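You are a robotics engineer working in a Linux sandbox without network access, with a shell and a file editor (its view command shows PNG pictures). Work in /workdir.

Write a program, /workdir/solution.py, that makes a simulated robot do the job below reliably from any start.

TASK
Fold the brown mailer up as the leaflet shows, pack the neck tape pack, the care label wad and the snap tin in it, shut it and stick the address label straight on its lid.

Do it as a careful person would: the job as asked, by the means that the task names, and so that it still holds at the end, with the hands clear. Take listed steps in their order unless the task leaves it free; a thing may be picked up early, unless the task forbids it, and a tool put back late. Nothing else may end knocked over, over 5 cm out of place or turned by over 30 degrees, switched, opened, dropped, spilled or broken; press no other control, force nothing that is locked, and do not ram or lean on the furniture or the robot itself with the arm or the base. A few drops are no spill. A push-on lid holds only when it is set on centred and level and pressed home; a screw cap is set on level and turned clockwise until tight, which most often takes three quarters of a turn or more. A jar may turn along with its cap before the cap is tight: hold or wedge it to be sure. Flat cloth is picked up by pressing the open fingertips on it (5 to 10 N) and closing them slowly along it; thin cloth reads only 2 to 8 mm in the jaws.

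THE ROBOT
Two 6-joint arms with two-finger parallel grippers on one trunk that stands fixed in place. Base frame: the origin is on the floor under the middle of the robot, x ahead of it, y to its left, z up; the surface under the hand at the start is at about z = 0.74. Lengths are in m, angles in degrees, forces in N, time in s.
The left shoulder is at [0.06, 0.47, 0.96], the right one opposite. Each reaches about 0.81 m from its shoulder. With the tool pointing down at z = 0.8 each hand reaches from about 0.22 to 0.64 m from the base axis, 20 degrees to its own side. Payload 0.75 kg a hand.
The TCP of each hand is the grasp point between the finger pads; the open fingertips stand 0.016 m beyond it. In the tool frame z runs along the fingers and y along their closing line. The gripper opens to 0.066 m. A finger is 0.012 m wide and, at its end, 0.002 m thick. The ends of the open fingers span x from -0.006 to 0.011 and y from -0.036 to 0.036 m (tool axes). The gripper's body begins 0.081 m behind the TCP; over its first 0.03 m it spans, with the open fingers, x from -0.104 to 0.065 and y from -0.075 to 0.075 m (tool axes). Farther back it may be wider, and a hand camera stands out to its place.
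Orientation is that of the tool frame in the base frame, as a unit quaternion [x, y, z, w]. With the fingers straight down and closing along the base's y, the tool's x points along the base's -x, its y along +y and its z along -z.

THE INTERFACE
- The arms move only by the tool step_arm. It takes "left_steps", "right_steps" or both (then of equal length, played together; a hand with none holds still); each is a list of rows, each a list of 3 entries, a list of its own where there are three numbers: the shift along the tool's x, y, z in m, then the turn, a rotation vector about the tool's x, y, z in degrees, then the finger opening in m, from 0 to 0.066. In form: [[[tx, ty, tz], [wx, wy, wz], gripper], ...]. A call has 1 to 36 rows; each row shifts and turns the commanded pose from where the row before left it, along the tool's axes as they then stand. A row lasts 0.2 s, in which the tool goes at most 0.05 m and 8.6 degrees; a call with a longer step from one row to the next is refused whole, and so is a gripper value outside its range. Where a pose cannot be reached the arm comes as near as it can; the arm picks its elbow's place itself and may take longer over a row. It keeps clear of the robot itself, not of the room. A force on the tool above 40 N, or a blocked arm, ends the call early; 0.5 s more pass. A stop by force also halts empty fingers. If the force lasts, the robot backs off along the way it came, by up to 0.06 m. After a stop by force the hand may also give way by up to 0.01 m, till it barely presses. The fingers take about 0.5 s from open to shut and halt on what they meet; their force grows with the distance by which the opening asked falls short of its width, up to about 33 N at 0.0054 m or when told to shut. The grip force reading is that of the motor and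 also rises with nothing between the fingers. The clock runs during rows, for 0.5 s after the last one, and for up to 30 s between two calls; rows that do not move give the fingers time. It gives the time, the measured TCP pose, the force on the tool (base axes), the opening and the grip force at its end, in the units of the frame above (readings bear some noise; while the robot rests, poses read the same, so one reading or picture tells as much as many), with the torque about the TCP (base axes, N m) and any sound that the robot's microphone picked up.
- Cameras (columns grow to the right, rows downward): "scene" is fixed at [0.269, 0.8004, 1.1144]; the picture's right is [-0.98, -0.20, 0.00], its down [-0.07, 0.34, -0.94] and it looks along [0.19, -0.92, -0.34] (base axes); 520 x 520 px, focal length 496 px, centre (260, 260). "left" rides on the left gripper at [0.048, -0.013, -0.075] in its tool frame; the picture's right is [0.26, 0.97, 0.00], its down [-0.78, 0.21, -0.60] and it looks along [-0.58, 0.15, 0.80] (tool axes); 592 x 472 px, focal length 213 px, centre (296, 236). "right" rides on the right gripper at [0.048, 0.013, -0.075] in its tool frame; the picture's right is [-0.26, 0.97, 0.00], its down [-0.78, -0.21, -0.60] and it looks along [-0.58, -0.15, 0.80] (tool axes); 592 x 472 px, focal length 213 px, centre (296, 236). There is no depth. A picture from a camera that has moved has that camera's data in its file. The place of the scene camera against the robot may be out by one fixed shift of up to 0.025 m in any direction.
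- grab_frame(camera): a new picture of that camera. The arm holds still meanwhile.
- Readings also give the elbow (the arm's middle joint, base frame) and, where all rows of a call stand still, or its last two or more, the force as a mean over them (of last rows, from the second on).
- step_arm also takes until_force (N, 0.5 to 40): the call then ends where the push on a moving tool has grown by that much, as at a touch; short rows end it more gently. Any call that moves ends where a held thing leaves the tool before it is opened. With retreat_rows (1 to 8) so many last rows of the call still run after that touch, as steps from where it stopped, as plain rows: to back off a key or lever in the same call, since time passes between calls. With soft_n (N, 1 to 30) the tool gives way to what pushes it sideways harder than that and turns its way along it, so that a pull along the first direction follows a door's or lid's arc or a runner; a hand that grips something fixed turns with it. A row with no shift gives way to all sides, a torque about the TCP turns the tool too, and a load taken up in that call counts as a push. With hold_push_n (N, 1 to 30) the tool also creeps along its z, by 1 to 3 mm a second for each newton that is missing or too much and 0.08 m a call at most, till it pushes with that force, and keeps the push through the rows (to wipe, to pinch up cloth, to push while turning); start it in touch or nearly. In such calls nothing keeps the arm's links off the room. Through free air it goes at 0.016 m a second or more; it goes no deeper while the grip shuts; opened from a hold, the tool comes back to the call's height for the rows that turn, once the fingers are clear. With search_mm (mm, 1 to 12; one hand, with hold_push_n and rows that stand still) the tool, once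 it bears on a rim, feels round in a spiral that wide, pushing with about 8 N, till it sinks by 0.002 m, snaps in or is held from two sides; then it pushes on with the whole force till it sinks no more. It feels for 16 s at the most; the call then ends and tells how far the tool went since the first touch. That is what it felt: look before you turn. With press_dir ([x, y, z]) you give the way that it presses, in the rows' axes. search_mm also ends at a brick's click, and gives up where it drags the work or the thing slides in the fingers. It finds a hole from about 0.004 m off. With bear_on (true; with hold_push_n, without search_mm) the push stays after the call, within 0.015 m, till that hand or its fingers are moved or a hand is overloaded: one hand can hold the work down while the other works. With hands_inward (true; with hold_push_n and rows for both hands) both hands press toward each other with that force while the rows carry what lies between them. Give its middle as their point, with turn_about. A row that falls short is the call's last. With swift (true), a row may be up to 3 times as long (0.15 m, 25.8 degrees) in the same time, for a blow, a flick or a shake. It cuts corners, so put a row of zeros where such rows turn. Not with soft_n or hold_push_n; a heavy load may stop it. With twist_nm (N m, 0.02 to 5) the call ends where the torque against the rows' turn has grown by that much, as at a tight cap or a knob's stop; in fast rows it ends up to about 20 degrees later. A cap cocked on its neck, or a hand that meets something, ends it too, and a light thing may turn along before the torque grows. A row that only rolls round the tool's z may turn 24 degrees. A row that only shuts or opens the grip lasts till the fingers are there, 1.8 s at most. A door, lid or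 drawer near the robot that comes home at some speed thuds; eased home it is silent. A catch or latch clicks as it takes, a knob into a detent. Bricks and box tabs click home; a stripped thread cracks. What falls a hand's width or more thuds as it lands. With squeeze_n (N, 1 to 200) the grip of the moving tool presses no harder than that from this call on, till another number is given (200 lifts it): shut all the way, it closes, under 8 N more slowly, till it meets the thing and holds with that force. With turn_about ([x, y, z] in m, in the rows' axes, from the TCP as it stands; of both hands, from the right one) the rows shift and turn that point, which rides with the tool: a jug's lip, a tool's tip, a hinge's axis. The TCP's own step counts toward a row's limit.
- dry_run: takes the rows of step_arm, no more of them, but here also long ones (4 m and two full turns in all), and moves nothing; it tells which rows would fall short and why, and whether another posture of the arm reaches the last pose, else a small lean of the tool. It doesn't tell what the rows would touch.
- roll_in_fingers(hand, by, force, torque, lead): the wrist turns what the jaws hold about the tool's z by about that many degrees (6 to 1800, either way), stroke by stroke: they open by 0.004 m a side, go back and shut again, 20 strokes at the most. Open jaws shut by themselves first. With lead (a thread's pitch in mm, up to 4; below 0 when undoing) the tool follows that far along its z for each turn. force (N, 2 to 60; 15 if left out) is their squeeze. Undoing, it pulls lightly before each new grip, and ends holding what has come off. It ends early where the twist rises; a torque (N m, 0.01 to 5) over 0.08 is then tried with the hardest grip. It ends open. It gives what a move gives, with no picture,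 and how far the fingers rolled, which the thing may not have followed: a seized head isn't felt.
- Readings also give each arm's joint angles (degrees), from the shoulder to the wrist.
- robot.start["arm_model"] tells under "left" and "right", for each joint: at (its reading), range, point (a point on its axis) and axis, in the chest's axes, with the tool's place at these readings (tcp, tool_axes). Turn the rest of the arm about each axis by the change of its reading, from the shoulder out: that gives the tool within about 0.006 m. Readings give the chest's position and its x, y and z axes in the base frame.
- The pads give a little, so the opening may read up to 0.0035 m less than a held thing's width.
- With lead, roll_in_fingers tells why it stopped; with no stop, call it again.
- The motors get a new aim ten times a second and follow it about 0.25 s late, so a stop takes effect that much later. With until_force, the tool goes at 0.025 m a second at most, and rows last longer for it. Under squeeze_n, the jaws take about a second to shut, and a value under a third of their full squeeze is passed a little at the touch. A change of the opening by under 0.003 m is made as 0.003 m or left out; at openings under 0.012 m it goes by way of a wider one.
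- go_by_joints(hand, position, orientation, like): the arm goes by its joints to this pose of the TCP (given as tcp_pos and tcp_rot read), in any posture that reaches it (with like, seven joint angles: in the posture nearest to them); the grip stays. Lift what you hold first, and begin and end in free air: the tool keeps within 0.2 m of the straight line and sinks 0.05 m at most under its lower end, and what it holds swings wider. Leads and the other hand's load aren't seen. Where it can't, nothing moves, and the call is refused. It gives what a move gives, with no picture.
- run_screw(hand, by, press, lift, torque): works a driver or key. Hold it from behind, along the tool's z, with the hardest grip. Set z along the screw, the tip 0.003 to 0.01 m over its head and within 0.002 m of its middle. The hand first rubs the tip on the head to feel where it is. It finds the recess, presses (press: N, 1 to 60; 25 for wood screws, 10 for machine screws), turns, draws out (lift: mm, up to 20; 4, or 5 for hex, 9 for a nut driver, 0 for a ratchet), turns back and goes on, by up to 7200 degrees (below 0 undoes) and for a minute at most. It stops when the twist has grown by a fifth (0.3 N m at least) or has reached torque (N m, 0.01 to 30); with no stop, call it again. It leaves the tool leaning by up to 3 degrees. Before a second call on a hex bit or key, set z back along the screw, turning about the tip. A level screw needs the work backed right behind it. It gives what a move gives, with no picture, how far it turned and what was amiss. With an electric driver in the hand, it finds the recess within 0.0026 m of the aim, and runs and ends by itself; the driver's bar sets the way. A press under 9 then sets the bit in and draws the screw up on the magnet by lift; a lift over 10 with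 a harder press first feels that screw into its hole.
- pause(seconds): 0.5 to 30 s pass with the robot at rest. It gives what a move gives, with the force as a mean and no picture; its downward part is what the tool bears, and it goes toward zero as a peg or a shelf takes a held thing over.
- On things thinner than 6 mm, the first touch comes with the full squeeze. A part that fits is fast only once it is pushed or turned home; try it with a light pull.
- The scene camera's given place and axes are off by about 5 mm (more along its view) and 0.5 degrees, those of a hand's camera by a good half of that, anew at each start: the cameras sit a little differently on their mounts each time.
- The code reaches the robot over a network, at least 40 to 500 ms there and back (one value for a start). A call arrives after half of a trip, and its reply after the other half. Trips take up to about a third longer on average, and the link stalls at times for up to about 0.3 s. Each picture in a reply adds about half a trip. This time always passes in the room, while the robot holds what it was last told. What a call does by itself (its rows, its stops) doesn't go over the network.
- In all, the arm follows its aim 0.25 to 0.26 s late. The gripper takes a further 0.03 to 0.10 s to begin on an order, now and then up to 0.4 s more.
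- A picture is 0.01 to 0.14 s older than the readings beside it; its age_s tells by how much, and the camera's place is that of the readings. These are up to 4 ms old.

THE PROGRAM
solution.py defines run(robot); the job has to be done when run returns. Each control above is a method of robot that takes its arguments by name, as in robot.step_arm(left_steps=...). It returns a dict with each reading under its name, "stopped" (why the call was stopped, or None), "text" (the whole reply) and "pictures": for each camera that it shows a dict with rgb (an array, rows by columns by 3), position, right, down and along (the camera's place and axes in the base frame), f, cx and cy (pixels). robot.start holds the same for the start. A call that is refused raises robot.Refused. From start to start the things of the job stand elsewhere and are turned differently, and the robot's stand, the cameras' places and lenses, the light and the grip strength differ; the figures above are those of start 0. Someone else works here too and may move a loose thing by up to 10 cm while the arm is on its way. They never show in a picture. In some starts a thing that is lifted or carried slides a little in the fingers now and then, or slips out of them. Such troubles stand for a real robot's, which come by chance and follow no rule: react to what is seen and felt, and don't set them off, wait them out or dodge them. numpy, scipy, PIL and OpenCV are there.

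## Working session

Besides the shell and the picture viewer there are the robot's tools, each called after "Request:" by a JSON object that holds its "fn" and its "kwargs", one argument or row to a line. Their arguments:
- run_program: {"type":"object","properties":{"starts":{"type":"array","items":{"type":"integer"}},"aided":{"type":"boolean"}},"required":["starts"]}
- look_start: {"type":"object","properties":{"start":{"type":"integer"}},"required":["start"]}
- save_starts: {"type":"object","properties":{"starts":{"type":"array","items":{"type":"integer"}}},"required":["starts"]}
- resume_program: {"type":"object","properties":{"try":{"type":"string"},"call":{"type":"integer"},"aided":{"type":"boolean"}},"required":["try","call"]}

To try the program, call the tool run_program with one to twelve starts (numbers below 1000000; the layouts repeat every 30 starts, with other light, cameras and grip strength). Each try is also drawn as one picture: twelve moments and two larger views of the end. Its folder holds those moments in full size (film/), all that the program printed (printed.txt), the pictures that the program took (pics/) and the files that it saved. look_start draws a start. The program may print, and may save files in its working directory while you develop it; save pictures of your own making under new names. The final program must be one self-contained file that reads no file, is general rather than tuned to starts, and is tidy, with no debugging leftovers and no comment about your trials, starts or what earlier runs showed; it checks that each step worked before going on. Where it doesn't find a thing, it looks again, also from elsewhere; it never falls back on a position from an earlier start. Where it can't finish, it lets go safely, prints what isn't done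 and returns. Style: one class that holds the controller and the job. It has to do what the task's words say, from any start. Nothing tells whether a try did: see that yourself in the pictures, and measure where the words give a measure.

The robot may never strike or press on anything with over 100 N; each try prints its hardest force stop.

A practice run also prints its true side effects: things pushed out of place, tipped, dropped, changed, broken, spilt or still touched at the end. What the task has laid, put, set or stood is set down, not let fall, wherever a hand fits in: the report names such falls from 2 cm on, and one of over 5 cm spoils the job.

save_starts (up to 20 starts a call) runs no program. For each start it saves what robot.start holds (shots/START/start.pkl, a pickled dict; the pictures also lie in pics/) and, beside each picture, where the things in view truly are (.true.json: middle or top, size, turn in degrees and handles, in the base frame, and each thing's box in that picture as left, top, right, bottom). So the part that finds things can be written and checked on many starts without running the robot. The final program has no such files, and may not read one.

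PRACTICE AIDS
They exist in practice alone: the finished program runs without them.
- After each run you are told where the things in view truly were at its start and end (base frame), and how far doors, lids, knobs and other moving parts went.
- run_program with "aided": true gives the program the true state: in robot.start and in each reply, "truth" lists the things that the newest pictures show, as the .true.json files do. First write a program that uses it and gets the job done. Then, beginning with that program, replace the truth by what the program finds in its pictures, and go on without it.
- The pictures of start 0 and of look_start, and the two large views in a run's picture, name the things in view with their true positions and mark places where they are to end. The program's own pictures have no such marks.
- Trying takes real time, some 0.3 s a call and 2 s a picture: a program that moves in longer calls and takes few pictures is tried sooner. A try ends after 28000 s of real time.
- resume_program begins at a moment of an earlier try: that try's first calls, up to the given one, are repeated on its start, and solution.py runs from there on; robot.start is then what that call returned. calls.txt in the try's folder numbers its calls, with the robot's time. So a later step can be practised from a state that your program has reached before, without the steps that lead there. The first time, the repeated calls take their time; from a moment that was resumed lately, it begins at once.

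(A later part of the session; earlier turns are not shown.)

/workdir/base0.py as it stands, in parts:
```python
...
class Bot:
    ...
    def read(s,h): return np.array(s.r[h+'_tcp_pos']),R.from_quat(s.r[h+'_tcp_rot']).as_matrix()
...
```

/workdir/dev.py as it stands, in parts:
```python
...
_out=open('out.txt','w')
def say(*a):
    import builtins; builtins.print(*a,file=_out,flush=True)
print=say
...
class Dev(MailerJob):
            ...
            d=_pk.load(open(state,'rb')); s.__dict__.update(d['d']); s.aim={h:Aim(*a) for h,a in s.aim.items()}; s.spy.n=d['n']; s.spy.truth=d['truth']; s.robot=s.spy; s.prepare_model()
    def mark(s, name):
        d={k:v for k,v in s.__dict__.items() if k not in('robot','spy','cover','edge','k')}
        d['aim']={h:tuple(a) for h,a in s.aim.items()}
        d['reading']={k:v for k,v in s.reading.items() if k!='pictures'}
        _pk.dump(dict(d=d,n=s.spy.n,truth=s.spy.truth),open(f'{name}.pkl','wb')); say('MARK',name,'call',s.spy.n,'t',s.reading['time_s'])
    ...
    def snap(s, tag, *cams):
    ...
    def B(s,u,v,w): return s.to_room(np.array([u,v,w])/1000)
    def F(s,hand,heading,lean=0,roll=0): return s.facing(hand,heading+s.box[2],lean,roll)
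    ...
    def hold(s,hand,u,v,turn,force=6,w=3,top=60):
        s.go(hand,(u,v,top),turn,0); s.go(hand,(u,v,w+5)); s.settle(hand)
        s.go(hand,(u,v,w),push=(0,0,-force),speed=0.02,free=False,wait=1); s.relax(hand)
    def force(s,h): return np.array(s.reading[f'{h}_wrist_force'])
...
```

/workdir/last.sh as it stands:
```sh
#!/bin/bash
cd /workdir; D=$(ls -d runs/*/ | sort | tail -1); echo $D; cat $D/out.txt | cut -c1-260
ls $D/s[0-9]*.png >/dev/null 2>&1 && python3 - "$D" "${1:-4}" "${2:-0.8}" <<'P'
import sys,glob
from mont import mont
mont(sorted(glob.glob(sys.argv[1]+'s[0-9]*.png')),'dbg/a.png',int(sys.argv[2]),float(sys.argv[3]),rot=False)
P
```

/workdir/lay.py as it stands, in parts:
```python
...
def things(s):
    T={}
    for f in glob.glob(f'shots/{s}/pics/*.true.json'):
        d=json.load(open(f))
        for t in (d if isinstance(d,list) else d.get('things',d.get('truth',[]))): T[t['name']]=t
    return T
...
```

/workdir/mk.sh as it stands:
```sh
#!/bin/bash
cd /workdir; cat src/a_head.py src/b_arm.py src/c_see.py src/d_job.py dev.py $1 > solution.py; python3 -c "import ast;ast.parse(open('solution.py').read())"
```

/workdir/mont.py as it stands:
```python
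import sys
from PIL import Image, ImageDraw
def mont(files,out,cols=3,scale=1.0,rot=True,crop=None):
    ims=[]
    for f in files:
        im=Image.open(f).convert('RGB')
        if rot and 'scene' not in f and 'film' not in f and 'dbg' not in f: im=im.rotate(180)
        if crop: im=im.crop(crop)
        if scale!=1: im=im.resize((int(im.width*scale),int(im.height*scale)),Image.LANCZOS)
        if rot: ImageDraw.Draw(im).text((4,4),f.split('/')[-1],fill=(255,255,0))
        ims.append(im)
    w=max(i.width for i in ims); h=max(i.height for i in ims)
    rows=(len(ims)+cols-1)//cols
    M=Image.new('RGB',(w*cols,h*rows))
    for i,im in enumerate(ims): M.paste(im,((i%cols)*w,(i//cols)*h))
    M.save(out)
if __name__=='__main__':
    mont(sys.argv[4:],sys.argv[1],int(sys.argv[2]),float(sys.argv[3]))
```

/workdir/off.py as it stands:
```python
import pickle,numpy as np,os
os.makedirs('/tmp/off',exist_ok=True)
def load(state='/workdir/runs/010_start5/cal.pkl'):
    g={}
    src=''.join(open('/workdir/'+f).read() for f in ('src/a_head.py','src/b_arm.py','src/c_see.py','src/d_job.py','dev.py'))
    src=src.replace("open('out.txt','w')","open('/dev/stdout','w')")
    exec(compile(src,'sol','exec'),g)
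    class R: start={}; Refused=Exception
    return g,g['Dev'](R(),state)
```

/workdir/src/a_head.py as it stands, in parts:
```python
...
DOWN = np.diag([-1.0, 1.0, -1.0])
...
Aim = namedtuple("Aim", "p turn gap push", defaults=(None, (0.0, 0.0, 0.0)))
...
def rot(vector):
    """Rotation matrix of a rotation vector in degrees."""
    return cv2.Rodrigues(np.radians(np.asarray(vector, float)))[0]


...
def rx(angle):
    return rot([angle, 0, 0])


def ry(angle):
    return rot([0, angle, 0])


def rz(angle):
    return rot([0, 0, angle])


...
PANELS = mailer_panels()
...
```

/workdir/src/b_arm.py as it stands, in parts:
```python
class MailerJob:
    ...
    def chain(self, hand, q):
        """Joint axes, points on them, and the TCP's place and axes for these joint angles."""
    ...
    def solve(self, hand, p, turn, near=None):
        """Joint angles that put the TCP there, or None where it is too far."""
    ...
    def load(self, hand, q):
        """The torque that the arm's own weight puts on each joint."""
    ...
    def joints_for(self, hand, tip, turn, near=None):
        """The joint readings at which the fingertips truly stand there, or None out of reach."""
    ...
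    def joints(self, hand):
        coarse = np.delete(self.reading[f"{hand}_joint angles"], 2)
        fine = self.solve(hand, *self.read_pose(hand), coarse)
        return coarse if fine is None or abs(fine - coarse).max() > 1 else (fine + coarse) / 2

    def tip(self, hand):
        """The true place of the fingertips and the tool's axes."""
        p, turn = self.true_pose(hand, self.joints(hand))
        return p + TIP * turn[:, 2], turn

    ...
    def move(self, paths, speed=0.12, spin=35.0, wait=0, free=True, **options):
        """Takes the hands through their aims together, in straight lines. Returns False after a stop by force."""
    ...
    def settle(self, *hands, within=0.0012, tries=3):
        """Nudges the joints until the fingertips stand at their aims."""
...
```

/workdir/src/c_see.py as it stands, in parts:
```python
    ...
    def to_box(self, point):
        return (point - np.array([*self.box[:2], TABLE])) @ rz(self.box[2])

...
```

View /workdir/dbg/a.png

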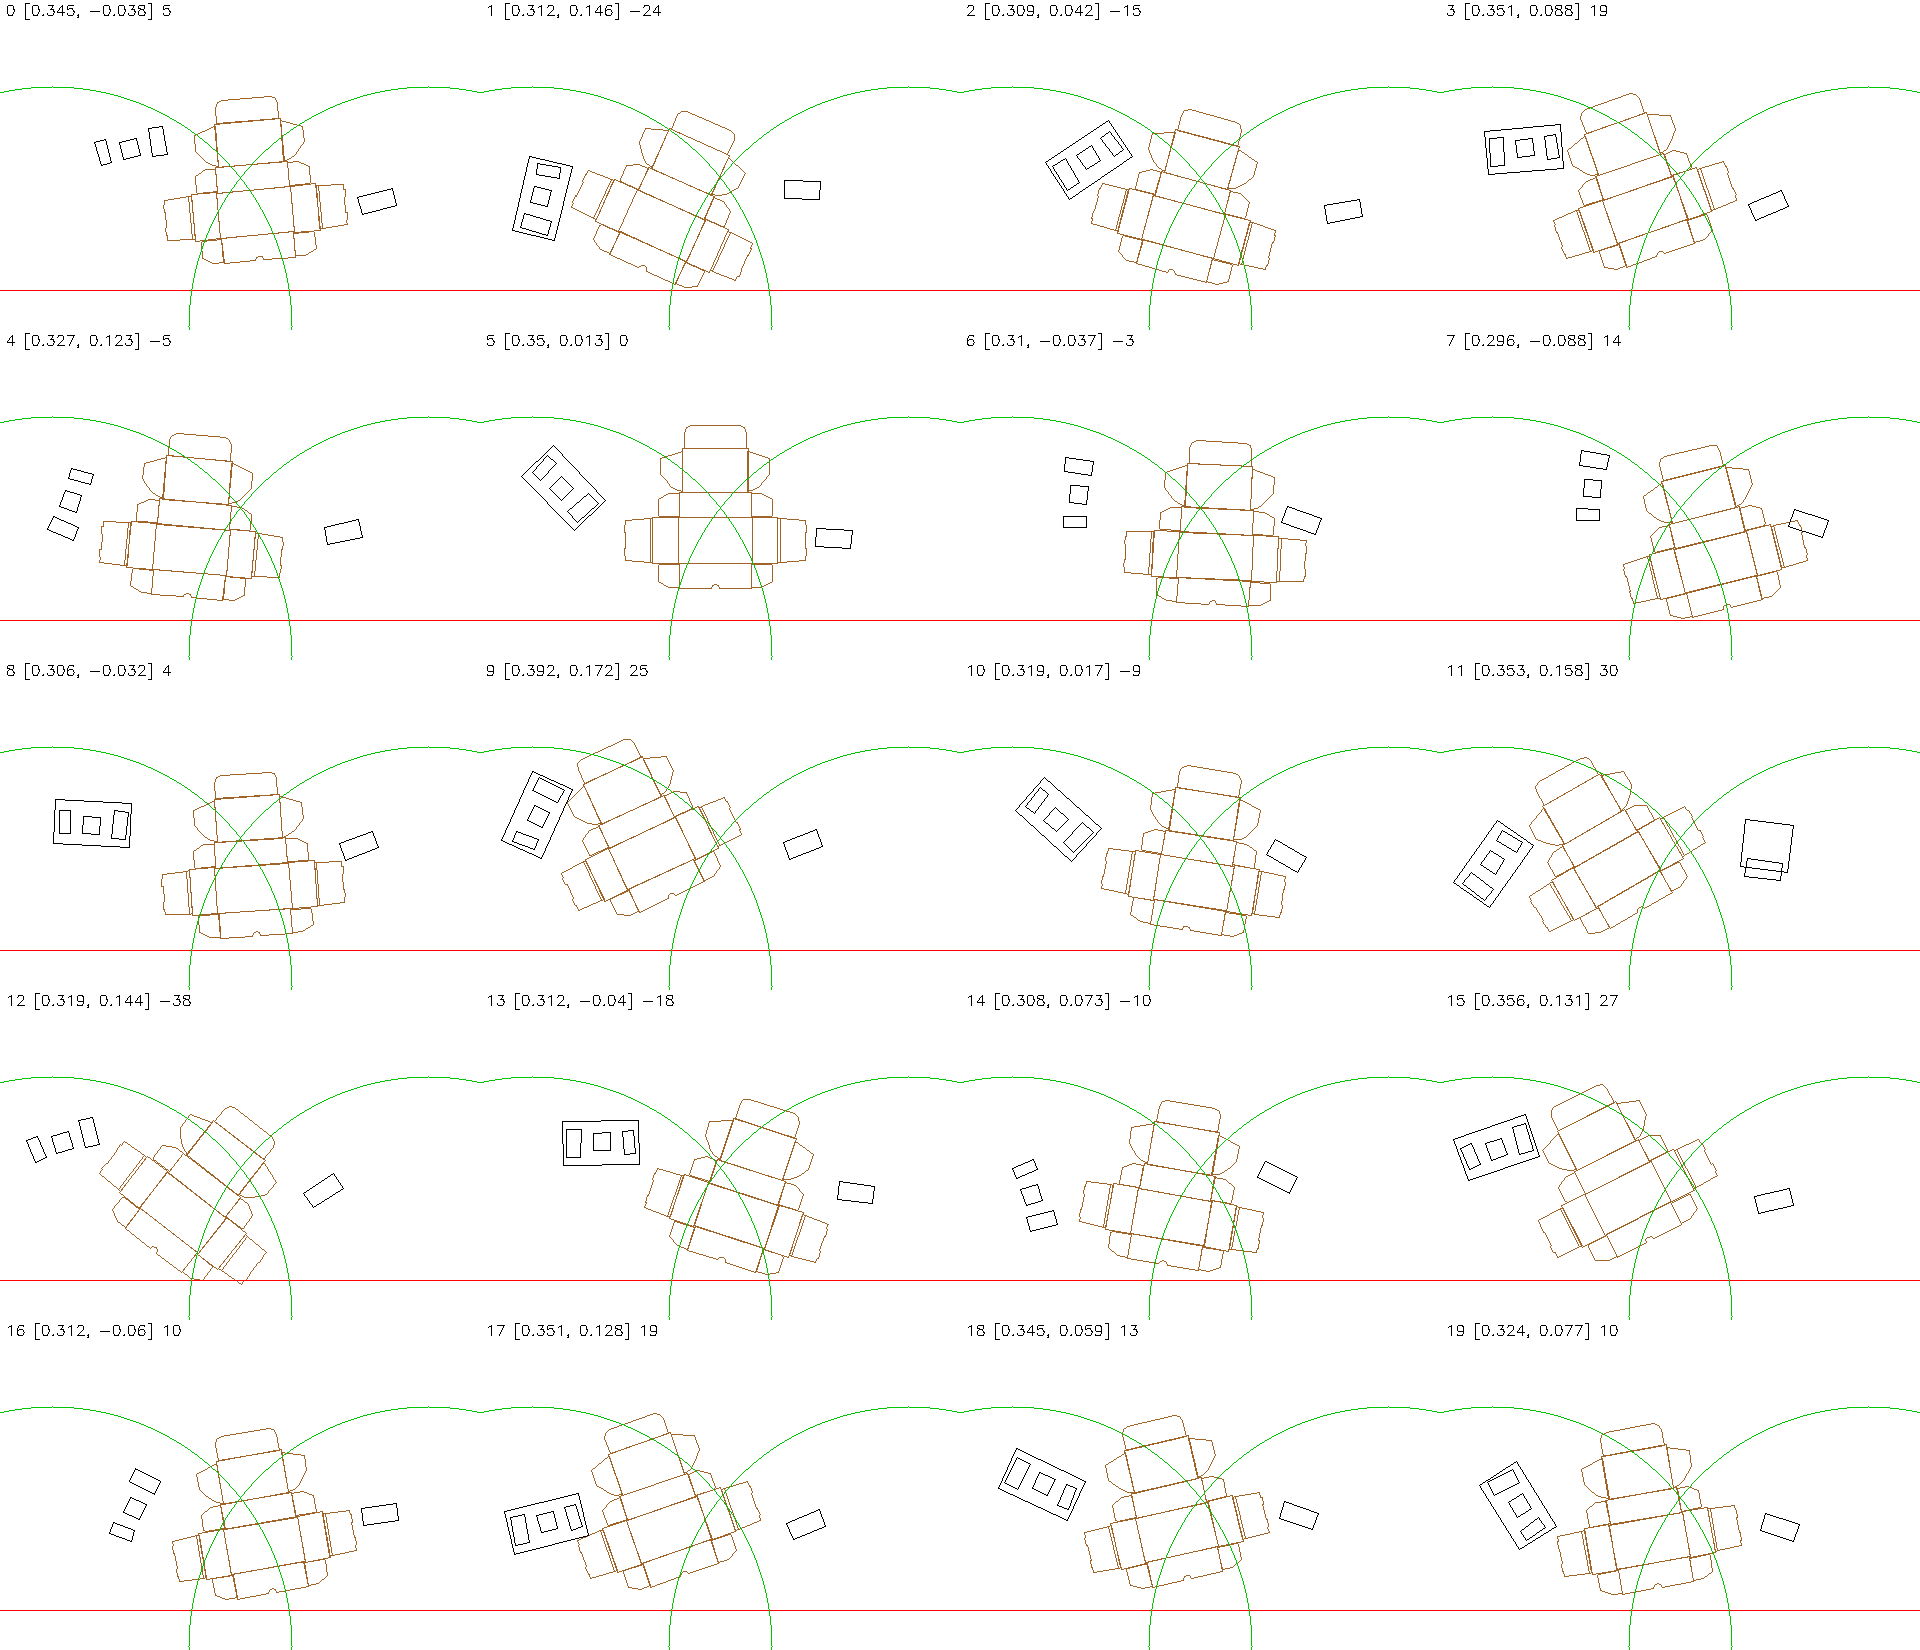

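```bash
cd /workdir && cat >> dev.py <<'P'
    def fgo(s,hand,pts,turn=None,gap=0.04,fwd=None,**k):
        """moves the rear finger's tip; pts are (u,v,w) or (u,v,w,turn); fwd: tool y sign of the rear finger"""
        aims=[]
        for p in pts:
            R=p[3] if len(p)>3 else turn
            aims.append(Aim(s.B(*p[:3])-R[:,1]*fwd*gap/2,R,gap))
        ok=s.move({hand:aims},**k); t,R=s.tip(hand)
        s.fin=s.to_box(t+R[:,1]*fwd*gap/2)*1000
        say('    finger',s.fin,s.force(hand)); return ok
P
cat > e8.py <<'P'
def run(robot):
    j=Dev(robot,'/workdir/runs/010_start5/cal.pkl')
    j.hold('right',20,-75,j.F('right',90,30),force=10,w=8); j.snap('hold')
    def W(side): return rz(j.box[2])@ry(-side)@rx(-14)@DOWN
    f=1
    def go(pts,**k): return j.fgo('left',pts,W(22),0.03,f,**k)
    say(W(22))
    U=245
    go([(U,86,60)]); go([(U,86,7)]); j.settle('left')
    go([(U,86,1)],speed=0.02,free=False,wait=1); w0=j.fin[2]
    go([(U,72,w0-0.3)],speed=0.02,free=False,wait=1)
    j.snap('in','left')
    def arc(a,r=U-56.6-1,v=72): return (56.6+r*np.cos(np.radians(a)),v,w0+r*np.sin(np.radians(a)),W(22-a*0.6))
    go([arc(a) for a in (5,10,15)],speed=0.06,free=False); j.snap('15','left','scene')
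    if j.spy.truth['back wall']['now']>2:
        go([arc(a) for a in (22,30,38)],speed=0.08,free=False); j.snap('38','scene')
        go([arc(a) for a in (46,54,62,70)],speed=0.08,free=False); j.snap('70','scene','right')
        go([arc(70,v=86)],speed=0.04,free=False,wait=3); j.snap('off','scene','right')
    j.mark('end')
P
./mk.sh e8.py
```

```text
(no output)
```

Request:
{"fn": "resume_program", "kwargs": {
  "try": "010_start5",
  "call": 37,
  "aided": true
}}

```text
start 5: the program ran to its end; ended at 85 s after 18 calls; force stops 0; side effects: tp box is still touched; picture: runs/018_start5/film.png
truly, at the start (base frame, m): brown mailer middle [0.35, 0.013, 0.741], turned -90.0 degrees; neck tape pack middle [0.432, 0.344, 0.756], turned 131.0 degrees; brown mailer inside top [0.354, 0.013, 0.743], turned -90.0 degrees; care label wad middle [0.531, 0.441, 0.757], turned 138.0 degrees; snap tin middle [0.48, 0.397, 0.757], turned 134.0 degrees; address label middle [0.355, -0.283, 0.816], turned -94.0 degrees; brown mailer front wall middle [0.263, 0.013, 0.741], turned to 0.0 degrees (shut 90.0, open 0.0); brown mailer right front ear middle [0.263, -0.102, 0.741], turned to -0.0 degrees (shut 90.0, open 0.0); trim board middle [0.481, 0.392, 0.744], turned 134.0 degrees; brown mailer right outer wall middle [0.35, -0.112, 0.741], turned to -0.0 degrees (shut 90.0, open 0.0); brown mailer left front ear middle [0.264, 0.128, 0.741], turned to -0.0 degrees (shut 90.0, open 0.0); brown mailer right wall top middle [0.35, -0.147, 0.741], turned to 0.0 degrees (shut 90.0, open 0.0); brown mailer back wall middle [0.439, 0.013, 0.741], turned to -0.0 degrees (shut 90.0, open 0.0); brown mailer left outer wall middle [0.351, 0.138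, 0.741], turned to -0.0 degrees (shut 90.0, open 0.0); brown mailer right back ear middle [0.437, -0.102, 0.741], turned to 0.0 degrees (shut 90.0, open 0.0); brown mailer right inner wall middle [0.35, -0.181, 0.741], turned to 0.0 degrees (shut 90.0, open 0.0)
truly, at the end (base frame, m): brown mailer middle [0.351, 0.013, 0.741], turned -90.0 degrees; neck tape pack middle [0.432, 0.344, 0.756], turned 131.0 degrees; brown mailer inside top [0.355, 0.013, 0.743], turned -90.0 degrees; snap tin middle [0.48, 0.397, 0.757], turned 134.0 degrees; address label middle [0.355, -0.283, 0.816], turned -94.0 degrees; brown mailer right outer wall middle [0.35, -0.112, 0.742], turned to 0.0 degrees (shut 90.0, open 0.0); brown mailer right back ear middle [0.437, -0.103, 0.742], turned to 0.0 degrees (shut 90.0, open 0.0); brown mailer right wall top middle [0.35, -0.147, 0.742], turned to -0.0 degrees (shut 90.0, open 0.0); brown mailer tuck flap middle [0.608, 0.011, 0.742], turned to 0.0 degrees (shut 90.0, open 0.0); brown mailer left lid wing middle [0.526, 0.117, 0.742], turned to 0.0 degrees (shut 90.0, open 0.0); brown mailer lid middle [0.525, 0.011, 0.742], turned to 0.0 degrees (shut 90.0, open 0.0); brown mailer back wall middle [0.439, 0.012, 0.741], turned to -0.0 degrees (shut 90.0, open 0.0); brown mailer right front ear middle [0.263, -0.101, 0.742], turned to 0.0 degrees (shut 90.0, open 0.0); brown mailer right inner wall middle [0.349, -0.181, 0.742], turned to -0.0 degrees (shut 90.0, open 0.0); brown mailer front wall middle [0.263, 0.013, 0.742], turned to 0.0 degrees (shut 90.0, open 0.0); brown mailer right lid wing middle [0.525, -0.094, 0.742], turned to 0.0 degrees (shut 90.0, open 0.0)
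truly, parts that move: brown mailer front wall turns from 90 (shut) to 0 (open) degrees: 0 at the start, 0 to 0 on the way, 0 at the end; brown mailer right front ear turns from 90 (shut) to 0 (open) degrees: -0 at the start, -0 to -0 on the way, 0 at the end; brown mailer right outer wall turns from 90 (shut) to 0 (open) degrees: -0 at the start, -0 to -0 on the way, 0 at the end; brown mailer left front ear turns from 90 (shut) to 0 (open) degrees: -0 at the start, -0 to -0 on the way, -0 at the end; brown mailer right wall top turns from 90 (shut) to 0 (open) degrees: 0 at the start, 0 to 0 on the way, -0 at the end; brown mailer back wall turns from 90 (shut) to 0 (open) degrees: -0 at the start, -0 to -0 on the way, -0 at the end; brown mailer left outer wall turns from 90 (shut) to 0 (open) degrees: -0 at the start, -0 to -0 on the way, -0 at the end; brown mailer right back ear turns from 90 (shut) to 0 (open) degrees: 0 at the start, 0 to 0 on the way, 0 at the end
```

```bash
cd /workdir && ./last.sh 4 0.65
```

```text
runs/018_start5/
[44] hold box [0.35, 0.013, 0.741] 0 t0  | r[ 18.8 -75.9   9.4] F[-3  1 12]
[[-0.9  0.1  0.4]
 [ 0.   1.  -0.2]
 [-0.4 -0.2 -0.9]]
    finger [244.8  89.6  61.1] [-11.5   9.3   1.1]
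    finger [244.5  87.    5.6] [-11.    8.5   3. ]
    finger [245.8  86.3   4.6] [-6.8  4.9  8.8]
    finger [247.   75.6   4.6] [-14.3  12.5   4.7]
[52] in box [0.351, 0.013, 0.741] 0 t0  | l[245.7  61.    7.9] F[-14  12   5] r[ 18.9 -76.    9.6] F[-1  1  9]
    finger [237.6  73.2  51.5] [-10.4   6.5   1.3]
[55] 15 box [0.351, 0.013, 0.741] 0 t0  | l[236.8  58.6  55. ] F[-10   6   1] r[ 18.9 -76.1   9.6] F[-1  1  9]
MARK end call 55 t 84.0
```

View /workdir/dbg/a.png

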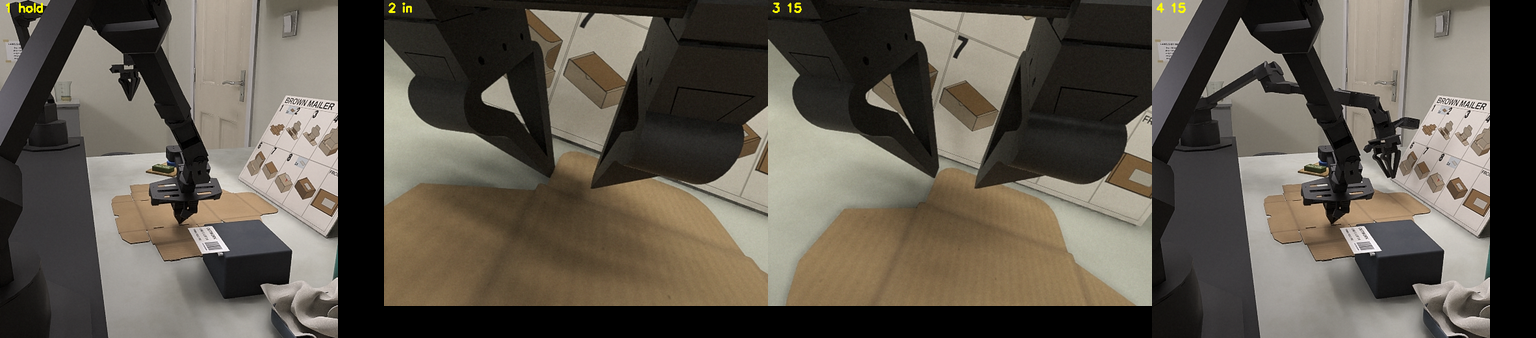

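```bash
cd /workdir && cat > leaf.py <<'P'
import pickle,numpy as np,cv2
from lay import things,PANELS,rz
ims=[]
for s in (1,3,5,7,9,11,12,15):
    st=pickle.load(open(f'shots/{s}/start.pkl','rb')); T=things(s); m=T['brown mailer']
    v=st['pictures']['right' if s%4==1 else 'left']
    X,Y=np.meshgrid(np.arange(0.9,0.4,-0.002),np.arange(0.55,-0.4,-0.002),indexing='ij')
    P=np.stack([X,Y,X*0+0.742],-1)-v['position']
    z=P@v['along']; px=np.stack([v['f']*(P@v['right'])/z+v['cx'],v['f']*(P@v['down'])/z+v['cy']],-1).astype(np.float32)
    im=cv2.remap(v['rgb'],px,None,cv2.INTER_LINEAR)[...,::-1].copy()
    def q(p): p=np.asarray(p); return np.round(np.stack([(0.55-p[...,1])*500,(0.9-p[...,0])*500],-1)).astype(np.int32)
    for Pn in PANELS.values(): cv2.polylines(im,[q(Pn.outline@rz(m['yaw']+90)[:2,:2].T+m['centre'][:2])],True,(255,0,0))
    for x in (0.65,0.7,0.75): cv2.line(im,tuple(q([x,1])),tuple(q([x,-1])),(0,0,255))
    cv2.putText(im,str(s),(5,15),0,0.6,(0,255,255),2); ims.append(im)
cv2.imwrite('dbg/a.png',np.vstack([np.hstack(ims[:4]),np.hstack(ims[4:])]))
P
python3 leaf.py
```

```text
(no output)
```

View /workdir/dbg/a.png

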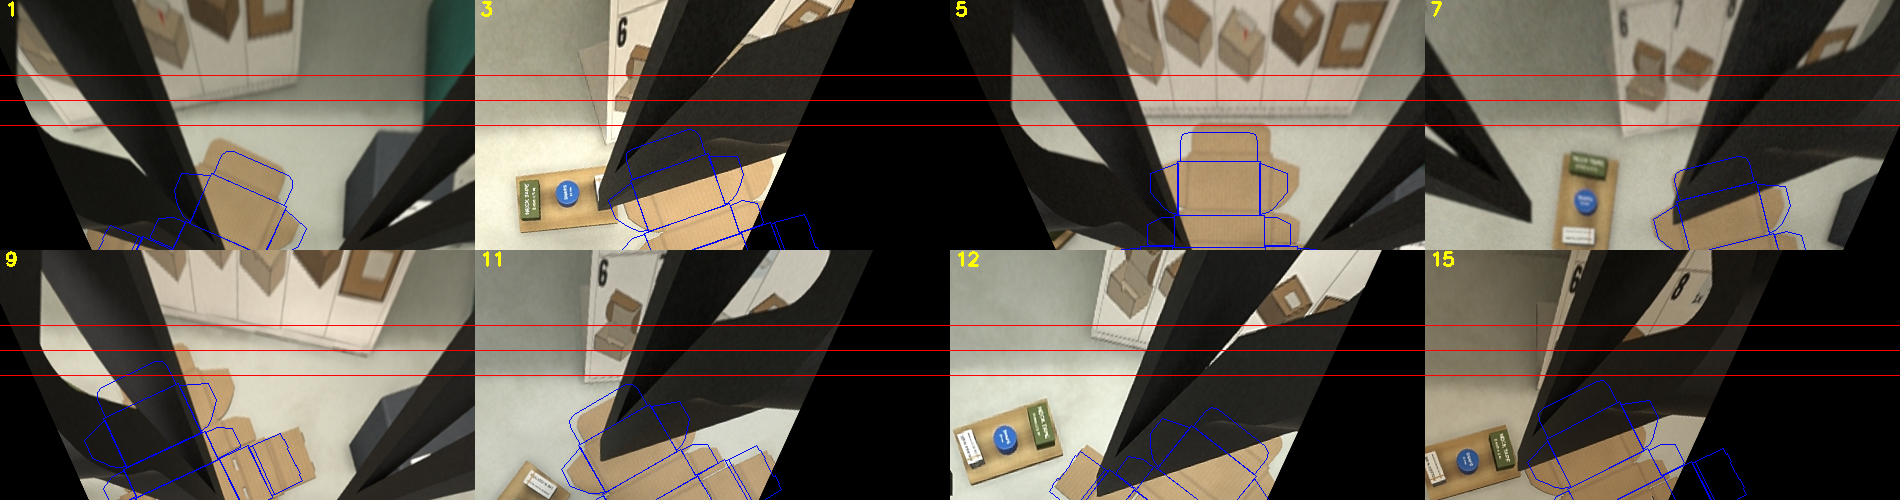

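```bash
cd /workdir && cat > e8.py <<'P'
def run(robot):
    j=Dev(robot,'/workdir/runs/010_start5/cal.pkl')
    j.hold('right',178,-30,j.F('right',55,45),force=10,w=10); j.snap('hold')
    def W(lean,side=0,roll=0): return rz(j.box[2])@ry(-side)@rx(-lean)@DOWN@rz(roll)
    def go(pts,R=W(14,8),gap=0.04,**k): return j.fgo('left',pts,R,gap,1,**k)
    U=183
    go([(U,144,60)]); go([(U,144,7)]); j.settle('left')
    go([(U,144,0.5)],speed=0.02,free=False,wait=1); w0=j.fin[2]
    go([(U,131.5,w0-0.3)],speed=0.02,free=False,wait=1)
    def arc(a,r): return (U,81.6+r*np.cos(np.radians(a)),w0+r*np.sin(np.radians(a)))
    go([arc(a,50) for a in (10,20,30,40,50,60,68)],speed=0.05,free=False); j.snap('68','left')
    go([arc(62,70)],speed=0.05,free=False,wait=1); j.snap('off','left')
    if j.spy.truth['left lid wing']['now']<15: return
    j.go('right',(178,-30,50)); j.hold('right',-20,-135,j.F('right',80,15),force=10,w=7)
    go([(U,150,40)],W(52)); go([(U,145,6)],W(52)); go([(U,108,6)],W(52),speed=0.05); j.snap('under','left')
    j.mark('wing')
    def lid(a,r=U-56.6,v=108): return (56.6+r*np.cos(np.radians(a)),v,4+r*np.sin(np.radians(a)),W(52,0,a*0.9))
    go([lid(a) for a in (10,20,30)],speed=0.08); j.snap('30','left','scene')
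    go([lid(a) for a in (45,60)],speed=0.08); j.snap('60','scene')
    go([lid(a) for a in (75,90)],speed=0.08); j.snap('90','scene')
    go([lid(a) for a in (105,120)],speed=0.08); j.snap('120','left','scene')
    go([lid(a) for a in (105,90)]+[lid(90,v=160)],speed=0.08); j.snap('off','left','scene')
    j.mark('end')
P
./mk.sh e8.py; python3 - <<'P'
from off import *
g,j=load(); globals().update({k:v for k,v in g.items() if k[0]!='_'})
def W(lean,side=0,roll=0): return rz(j.box[2])@ry(-side)@rx(-lean)@DOWN@rz(roll)
for a in (0,30,60,90,120):
    R=W(52,0,a*0.9); print(a,R[:,1].round(2).tolist(),j.joints_for('left',j.B(56.6+126*np.cos(np.radians(a)),100,15+126*np.sin(np.radians(a))),R))
print(j.joints_for('left',j.B(183,111,5),W(14,8)),j.joints_for('right',j.B(178,-30,5),j.F('right',55,45)))
P
```

```text
0 [0.0, 0.62, -0.79] [ 21.1  55.6  74.3  69.2  52.8 -27.4]
30 [0.46, 0.55, -0.7] [ 21.8  45.1  81.5  67.1  53.6 -50.2]
60 [0.81, 0.36, -0.46] [ 24.   33.2  94.   68.3  51.8 -77.1]
90 [0.99, 0.09, -0.12] [  27.7   23.   108.6   73.4   47.6 -108.3]
120 [0.95, -0.19, 0.24] [  32.6   18.   122.1   84.8   42.5 -146.2]
[33.  51.8 67.4 10.9 47.6 23.6] [ 41.1  53.5  77.1  58.4  11.7 -66.9]
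```

Request:
{"fn": "resume_program", "kwargs": {
  "try": "010_start5",
  "call": 37,
  "aided": true
}}

```text
start 5: the program ran to its end; ended at 84 s after 16 calls; force stops 0; side effects: tp box lid is still touched; picture: runs/019_start5/film.png
truly, at the start (base frame, m): brown mailer middle [0.35, 0.013, 0.741], turned -90.0 degrees; neck tape pack middle [0.432, 0.344, 0.756], turned 131.0 degrees; brown mailer inside top [0.354, 0.013, 0.743], turned -90.0 degrees; care label wad middle [0.531, 0.441, 0.757], turned 138.0 degrees; snap tin middle [0.48, 0.397, 0.757], turned 134.0 degrees; address label middle [0.355, -0.283, 0.816], turned -94.0 degrees; brown mailer front wall middle [0.263, 0.013, 0.741], turned to 0.0 degrees (shut 90.0, open 0.0); brown mailer right front ear middle [0.263, -0.102, 0.741], turned to -0.0 degrees (shut 90.0, open 0.0); trim board middle [0.481, 0.392, 0.744], turned 134.0 degrees; brown mailer right outer wall middle [0.35, -0.112, 0.741], turned to -0.0 degrees (shut 90.0, open 0.0); brown mailer left front ear middle [0.264, 0.128, 0.741], turned to -0.0 degrees (shut 90.0, open 0.0); brown mailer right wall top middle [0.35, -0.147, 0.741], turned to 0.0 degrees (shut 90.0, open 0.0); brown mailer back wall middle [0.439, 0.013, 0.741], turned to -0.0 degrees (shut 90.0, open 0.0); brown mailer left outer wall middle [0.351, 0.138, 0.741], turned to -0.0 degrees (shut 90.0, open 0.0); brown mailer right back ear middle [0.437, -0.102, 0.741], turned to 0.0 degrees (shut 90.0, open 0.0); brown mailer right inner wall middle [0.35, -0.181, 0.741], turned to 0.0 degrees (shut 90.0, open 0.0)
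truly, at the end (base frame, m): brown mailer middle [0.35, 0.013, 0.742], turned -90.0 degrees; neck tape pack middle [0.432, 0.344, 0.756], turned 131.0 degrees; brown mailer inside top [0.354, 0.013, 0.743], turned -90.0 degrees; care label wad middle [0.531, 0.441, 0.757], turned 138.0 degrees; snap tin middle [0.48, 0.397, 0.757], turned 134.0 degrees; address label middle [0.355, -0.283, 0.816], turned -94.0 degrees; brown mailer lid middle [0.525, 0.012, 0.741], turned to 0.0 degrees (shut 90.0, open 0.0); brown mailer right lid wing middle [0.525, -0.093, 0.742], turned to 0.0 degrees (shut 90.0, open 0.0); brown mailer left lid wing middle [0.525, 0.118, 0.742], turned to 1.3 degrees (shut 90.0, open 0.0); brown mailer tuck flap middle [0.608, 0.012, 0.742], turned to 0.0 degrees (shut 90.0, open 0.0); brown mailer back wall middle [0.439, 0.013, 0.741], turned to -0.0 degrees (shut 90.0, open 0.0); brown mailer right back ear middle [0.437, -0.102, 0.742], turned to 0.0 degrees (shut 90.0, open 0.0); brown mailer left back ear middle [0.437, 0.128, 0.742], turned to 0.0 degrees (shut 90.0, open 0.0); brown mailer right outer wall middle [0.35, -0.112, 0.742], turned to 0.0 degrees (shut 90.0, open 0.0); brown mailer left outer wall middle [0.351, 0.138, 0.742], turned to 0.0 degrees (shut 90.0, open 0.0); brown mailer left wall top middle [0.351, 0.173, 0.742], turned to -0.0 degrees (shut 90.0, open 0.0)
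truly, parts that move: brown mailer front wall turns from 90 (shut) to 0 (open) degrees: 0 at the start, 0 to 0 on the way, 0 at the end; brown mailer right front ear turns from 90 (shut) to 0 (open) degrees: -0 at the start, -0 to -0 on the way, -0 at the end; brown mailer right outer wall turns from 90 (shut) to 0 (open) degrees: -0 at the start, -0 to -0 on the way, 0 at the end; brown mailer left front ear turns from 90 (shut) to 0 (open) degrees: -0 at the start, -0 to -0 on the way, -0 at the end; brown mailer right wall top turns from 90 (shut) to 0 (open) degrees: 0 at the start, 0 to 0 on the way, 0 at the end; brown mailer back wall turns from 90 (shut) to 0 (open) degrees: -0 at the start, -0 to -0 on the way, -0 at the end; brown mailer left outer wall turns from 90 (shut) to 0 (open) degrees: -0 at the start, -0 to -0 on the way, 0 at the end; brown mailer right back ear turns from 90 (shut) to 0 (open) degrees: 0 at the start, 0 to 0 on the way, 0 at the end
```

```bash
cd /workdir && ./last.sh 5 0.65
```

```text
runs/019_start5/
[45] hold box [0.351, 0.013, 0.742] 0 t0  | r[178.9 -32.6  11.3] F[7 4 8]
    finger [183.8 144.5  59.9] [-8.5  6.1  1.3]
    finger [182.3 144.3   6.7] [ 3.7 -1.9  2.2]
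    finger [181.4 144.6   2.2] [-9.5  7.   9.3]
    finger [185.1 135.    2.6] [-10.7   8.6   4. ]
    finger [183.  101.9  46.2] [-10.6   9.    0.6]
[51] 68 box [0.35, 0.013, 0.742] 0 t0 lw=1 | l[182.5  82.4  50.9] F[-11   9   1] r[178.7 -32.3  11.9] F[3 1 9]
    finger [183.2 113.9  64. ] [11.  -8.4 -3. ]
[53] off box [0.35, 0.013, 0.742] 0 t0 lw=1 | l[182.4  94.5  68.7] F[11 -8 -3] r[178.7 -32.3  11.9] F[4 2 8]
```

View /workdir/dbg/a.png

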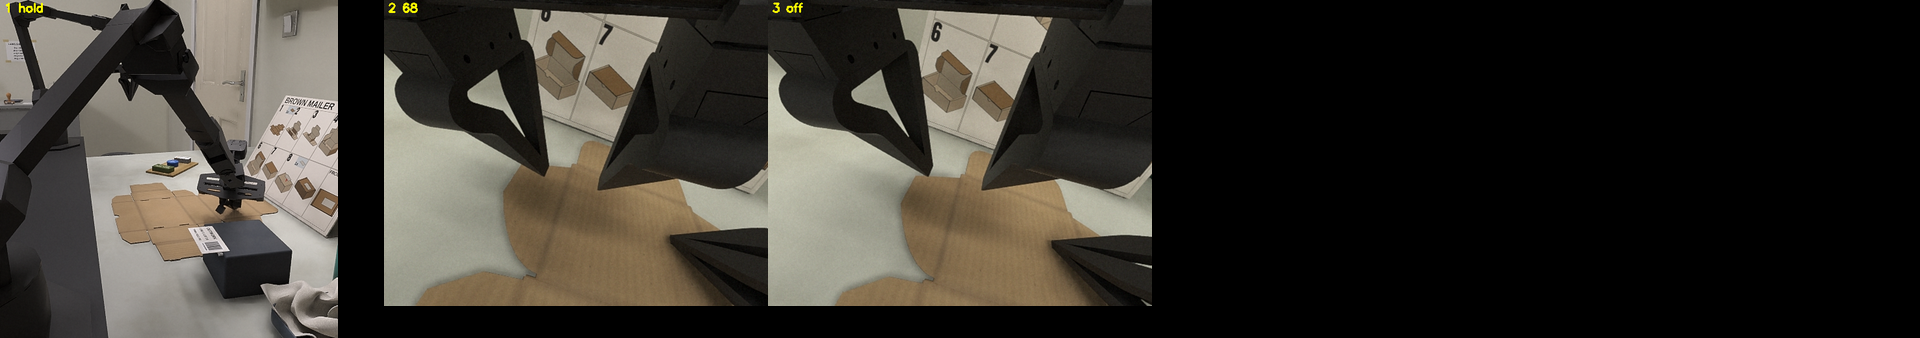

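```bash
cd /workdir && python3 - <<'P'
s=open('dev.py').read()
s=s.replace("    def mark(s, name):","""    def move(s,paths,**k):
        ok=super().move(paths,**k)
        if ok:
            for h in paths:
                q=s.joints(h); qc=s.solve(h,*s.command[h],q)
                if qc is not None: _pk.dump((h,q,qc,s.planned[h],s.slack[h].copy(),s.force(h),np.array(s.reading[f'{h}_torque']),k.get('wait',0),k.get('free',True)),_log); _log.flush()
        return ok
    def mark(s, name):""")
s=s.replace("def say(*a):","_log=open('moves.pkl','wb')\ndef say(*a):")
open('dev.py','w').write(s)
P
cat > e9.py <<'P'
def run(robot):
    j=Dev(robot,'/workdir/runs/010_start5/cal.pkl')
    rng=np.random.default_rng(0)
    for (u,v,hd,ln,rl) in ((-20,190,-90,15,-90),(150,60,-50,40,0)):
        j.hold('left',u,v,j.F('left',hd,ln,rl),force=8,w=8)
        for i in range(12):
            f=np.r_[rng.uniform(-5,5,2),-rng.uniform(10,22)]
            j.move({'left':j.aim['left']._replace(push=f,turn=j.F('left',hd,ln,rl)@rot(rng.normal(0,1.5,3)))},wait=2,free=False); say(f,j.force('left'))
        j.go('left',(u,v,60))
P
./mk.sh e9.py
```

```text
(no output)
```

Request:
{"fn": "resume_program", "kwargs": {
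  "try": "010_start5",
  "call": 37
}}

```text
start 5: the program ran to its end; ended at 113 s after 40 calls; force stops 0; side effects: none; picture: runs/020_start5/film.png
truly, at the start (base frame, m): brown mailer middle [0.35, 0.013, 0.741], turned -90.0 degrees; neck tape pack middle [0.432, 0.344, 0.756], turned 131.0 degrees; brown mailer inside top [0.354, 0.013, 0.743], turned -90.0 degrees; care label wad middle [0.531, 0.441, 0.757], turned 138.0 degrees; snap tin middle [0.48, 0.397, 0.757], turned 134.0 degrees; address label middle [0.355, -0.283, 0.816], turned -94.0 degrees; brown mailer front wall middle [0.263, 0.013, 0.741], turned to 0.0 degrees (shut 90.0, open 0.0); brown mailer right front ear middle [0.263, -0.102, 0.741], turned to -0.0 degrees (shut 90.0, open 0.0); trim board middle [0.481, 0.392, 0.744], turned 134.0 degrees; brown mailer right outer wall middle [0.35, -0.112, 0.741], turned to -0.0 degrees (shut 90.0, open 0.0); brown mailer left front ear middle [0.264, 0.128, 0.741], turned to -0.0 degrees (shut 90.0, open 0.0); brown mailer right wall top middle [0.35, -0.147, 0.741], turned to 0.0 degrees (shut 90.0, open 0.0); brown mailer back wall middle [0.439, 0.013, 0.741], turned to -0.0 degrees (shut 90.0, open 0.0); brown mailer left outer wall middle [0.351, 0.138, 0.741], turned to -0.0 degrees (shut 90.0, open 0.0); brown mailer right back ear middle [0.437, -0.102, 0.741], turned to 0.0 degrees (shut 90.0, open 0.0); brown mailer right inner wall middle [0.35, -0.181, 0.741], turned to 0.0 degrees (shut 90.0, open 0.0)
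truly, at the end (base frame, m): brown mailer middle [0.346, 0.026, 0.742], turned -88.0 degrees; neck tape pack middle [0.432, 0.344, 0.756], turned 131.0 degrees; brown mailer inside top [0.35, 0.026, 0.743], turned -88.0 degrees; care label wad middle [0.531, 0.441, 0.757], turned 138.0 degrees; snap tin middle [0.48, 0.397, 0.757], turned 134.0 degrees; address label middle [0.355, -0.283, 0.816], turned -94.0 degrees; brown mailer left lid wing middle [0.518, 0.136, 0.742], turned to 0.2 degrees (shut 90.0, open 0.0); brown mailer lid middle [0.521, 0.03, 0.742], turned to 0.0 degrees (shut 90.0, open 0.0); brown mailer back wall middle [0.434, 0.028, 0.742], turned to -0.0 degrees (shut 90.0, open 0.0); brown mailer left back ear middle [0.43, 0.143, 0.742], turned to 0.1 degrees (shut 90.0, open 0.0); brown mailer tuck flap middle [0.603, 0.033, 0.742], turned to 0.1 degrees (shut 90.0, open 0.0); brown mailer right lid wing middle [0.524, -0.075, 0.742], turned to 0.0 degrees (shut 90.0, open 0.0); brown mailer left outer wall middle [0.343, 0.151, 0.742], turned to 0.0 degrees (shut 90.0, open 0.0); brown mailer right back ear middle [0.436, -0.087, 0.742], turned to 0.0 degrees (shut 90.0, open 0.0); brown mailer left wall top middle [0.342, 0.186, 0.742], turned to -0.0 degrees (shut 90.0, open 0.0); brown mailer left inner wall middle [0.341, 0.22, 0.742], turned to 0.0 degrees (shut 90.0, open 0.0)
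truly, parts that move: brown mailer front wall turns from 90 (shut) to 0 (open) degrees: 0 at the start, 0 to 0 on the way, 0 at the end; brown mailer right front ear turns from 90 (shut) to 0 (open) degrees: -0 at the start, -0 to -0 on the way, -0 at the end; brown mailer right outer wall turns from 90 (shut) to 0 (open) degrees: -0 at the start, -0 to -0 on the way, -0 at the end; brown mailer left front ear turns from 90 (shut) to 0 (open) degrees: -0 at the start, -0 to -0 on the way, 0 at the end; brown mailer right wall top turns from 90 (shut) to 0 (open) degrees: 0 at the start, 0 to 0 on the way, 0 at the end; brown mailer back wall turns from 90 (shut) to 0 (open) degrees: -0 at the start, -0 to -0 on the way, -0 at the end; brown mailer left outer wall turns from 90 (shut) to 0 (open) degrees: -0 at the start, -0 to -0 on the way, 0 at the end; brown mailer right back ear turns from 90 (shut) to 0 (open) degrees: 0 at the start, 0 to 0 on the way, 0 at the end
```

```bash
cd /workdir && cat runs/020_start5/out.txt | head -30; cat > stiff.py <<'P'
import sys
from off import *
g,j=load()
R=[]
for f in sys.argv[1:]:
    f=open(f,'rb')
    try:
        while 1: R.append(pickle.load(f))
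    except EOFError: pass
D=[];T=[];G=[]
for h,q,qc,pl,sl,F,M,wait,free in R:
    ax,pt,p,turn=j.chain(h,q)
    T.append(-(np.cross(ax,p-pt)@F+ax@M)); D.append(qc-q); G.append(j.load(h,q))
D,T,G=map(np.array,(D,T,G))
for i in range(6):
    A=np.c_[T[:,i],G[:,i],np.ones(len(T))]; c=np.linalg.lstsq(A,D[:,i],rcond=None)[0]
    print(i,'deg/Nm %.3f  Nm/rad %.1f  grav %.3f const %.3f'%(c[0],57.3/c[0],c[1],c[2]),'res %.3f of %.3f'%((A@c-D[:,i]).std(),D[:,i].std()),'T range %.2f'%T[:,i].std())
P
python3 stiff.py runs/020_start5/moves.pkl
```

```text
0 deg/Nm 0.315  Nm/rad 181.8  grav 0.000 const -0.043 res 0.214 of 0.575 T range 1.69
1 deg/Nm 0.304  Nm/rad 188.2  grav -0.119 const -0.427 res 0.548 of 1.678 T range 5.36
2 deg/Nm 0.187  Nm/rad 306.8  grav -0.403 const 0.576 res 0.337 of 0.804 T range 3.91
3 deg/Nm 0.425  Nm/rad 135.0  grav -26.114 const -1.834 res 1.080 of 1.152 T range 0.35
4 deg/Nm 0.306  Nm/rad 187.1  grav 0.843 const 0.060 res 0.398 of 0.546 T range 1.15
5 deg/Nm 0.745  Nm/rad 76.9  grav 0.000 const 0.087 res 1.188 of 1.189 T range 0.06
```

```bash
cd /workdir && sed -i "s#open('/dev/stdout','w')#__import__('sys').stdout#; s#src=src.replace(#src=src.replace(\"open('moves.pkl'\",\"open('/tmp/off/moves.pkl'\").replace(#" off.py && cat runs/020_start5/out.txt | paste - - | head -30; cat >> stiff.py <<'P'
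for sl in (slice(3,15),slice(19,31)):
    print([ '%.0f(%.2f)'%(57.3*np.polyfit(D[sl,i],T[sl,i],1)[0],np.corrcoef(D[sl,i],T[sl,i])[0,1]) for i in range(6)], D[sl].std(0).round(2).tolist())
P
python3 stiff.py runs/020_start5/moves.pkl | tail -2
```

```text
[  1.4  -2.3 -10.5] [ 4.1 -1.4 12.4]	[  1.1   2.3 -16.5] [-1.6 -3.8 12.8]
[  3.6  -4.7 -18.8] [-5.2  3.8 19.2]	[ -2.   -0.8 -10.3] [ 5.6 -1.2 13.2]
[  1.2  -1.2 -22. ] [-4.8  2.7 18.1]	[  1.9  -1.1 -11.6] [ 1.1 -3.8  7.5]
[ -0.1   3.9 -21.2] [  8.1 -12.6  17.9]	[  0.9  -1.6 -14.7] [-5.2  4.9  5.4]
[ -4.2   3.3 -19.4] [12.2 -8.3 17.4]	[ -1.6  -3.5 -15.4] [ 6.4  5.  19.3]
[ -1.   -3.  -11.1] [-5.9  7.8  8.6]	[ -3.    4.4 -14.4] [-1.3 -1.1 13.1]
[ -0.6   4.5 -16. ] [-3.3 -2.9 18.4]	[  4.5  -0.4 -19.1] [-4.3  0.6 24.1]
[ -0.9   2.3 -18.5] [ 6.  -5.3 21.2]	[  4.3   4.7 -10.2] [-5.1 -5.  12. ]
[ -3.5   4.7 -20.7] [ 9.5 -4.2 20.5]	[  3.    4.2 -13.2] [-13.7   6.2  22. ]
[ -4.6   2.3 -17.4] [14.2 -2.  16.7]	[  2.6   0.1 -21.1] [-3.6  4.7 22.4]
[ -1.6  -0.7 -21.6] [ 8.3  4.6 25.3]	[  3.9  -2.7 -11.5] [-5.1  9.8 17.7]
[  3.1   0.6 -13.5] [-9.9  9.2 20.5]	[  4.6  -1.3 -16.6] [ 3.2  1.3 22.3]
['127(0.90)', '148(0.82)', '301(0.93)', '18(0.45)', '49(0.31)', '-0(-0.05)'] [0.3, 1.05, 0.61, 0.62, 0.4, 0.56]
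['130(0.89)', '169(0.97)', '214(0.94)', '-1(-0.06)', '77(0.71)', '-0(-0.06)'] [0.63, 2.07, 1.03, 1.65, 0.38, 1.73]
```

```bash
cd /workdir && sed -i 's/STIFFNESS = np.radians(.*/STIFFNESS = np.radians([130.0, 190.0, 230.0, 30.0, 60.0, 20.0])/' src/a_head.py && python3 - <<'P'
s=open('dev.py').read()
s=s.replace("""R=p[3] if len(p)>3 else turn
            aims.append(Aim(s.B(*p[:3])-R[:,1]*fwd*gap/2,R,gap))""","""R=p[3] if len(p)>3 and p[3] is not None else turn
            aims.append(Aim(s.B(*p[:3])-R[:,1]*fwd*gap/2,R,gap,rz(s.box[2])@p[4] if len(p)>4 else (0,0,0)))""")
open('dev.py','w').write(s)
s=open('e8.py').read()
s=s.replace("force=10,w=10","force=15,w=10")
s=s.replace("go([(U,131.5,w0-0.3)],","go([(U,135,w0-0.3),(U,135,w0-0.3,None,(0,-7,0))],")
s=s.replace("go([arc(a,50) for a in","go([arc(a,53.5)+(None,-7*np.array([0,np.cos(np.radians(a)),np.sin(np.radians(a))])) for a in")
open('e8.py','w').write(s)
P
./mk.sh e8.py
```

```text
(no output)
```

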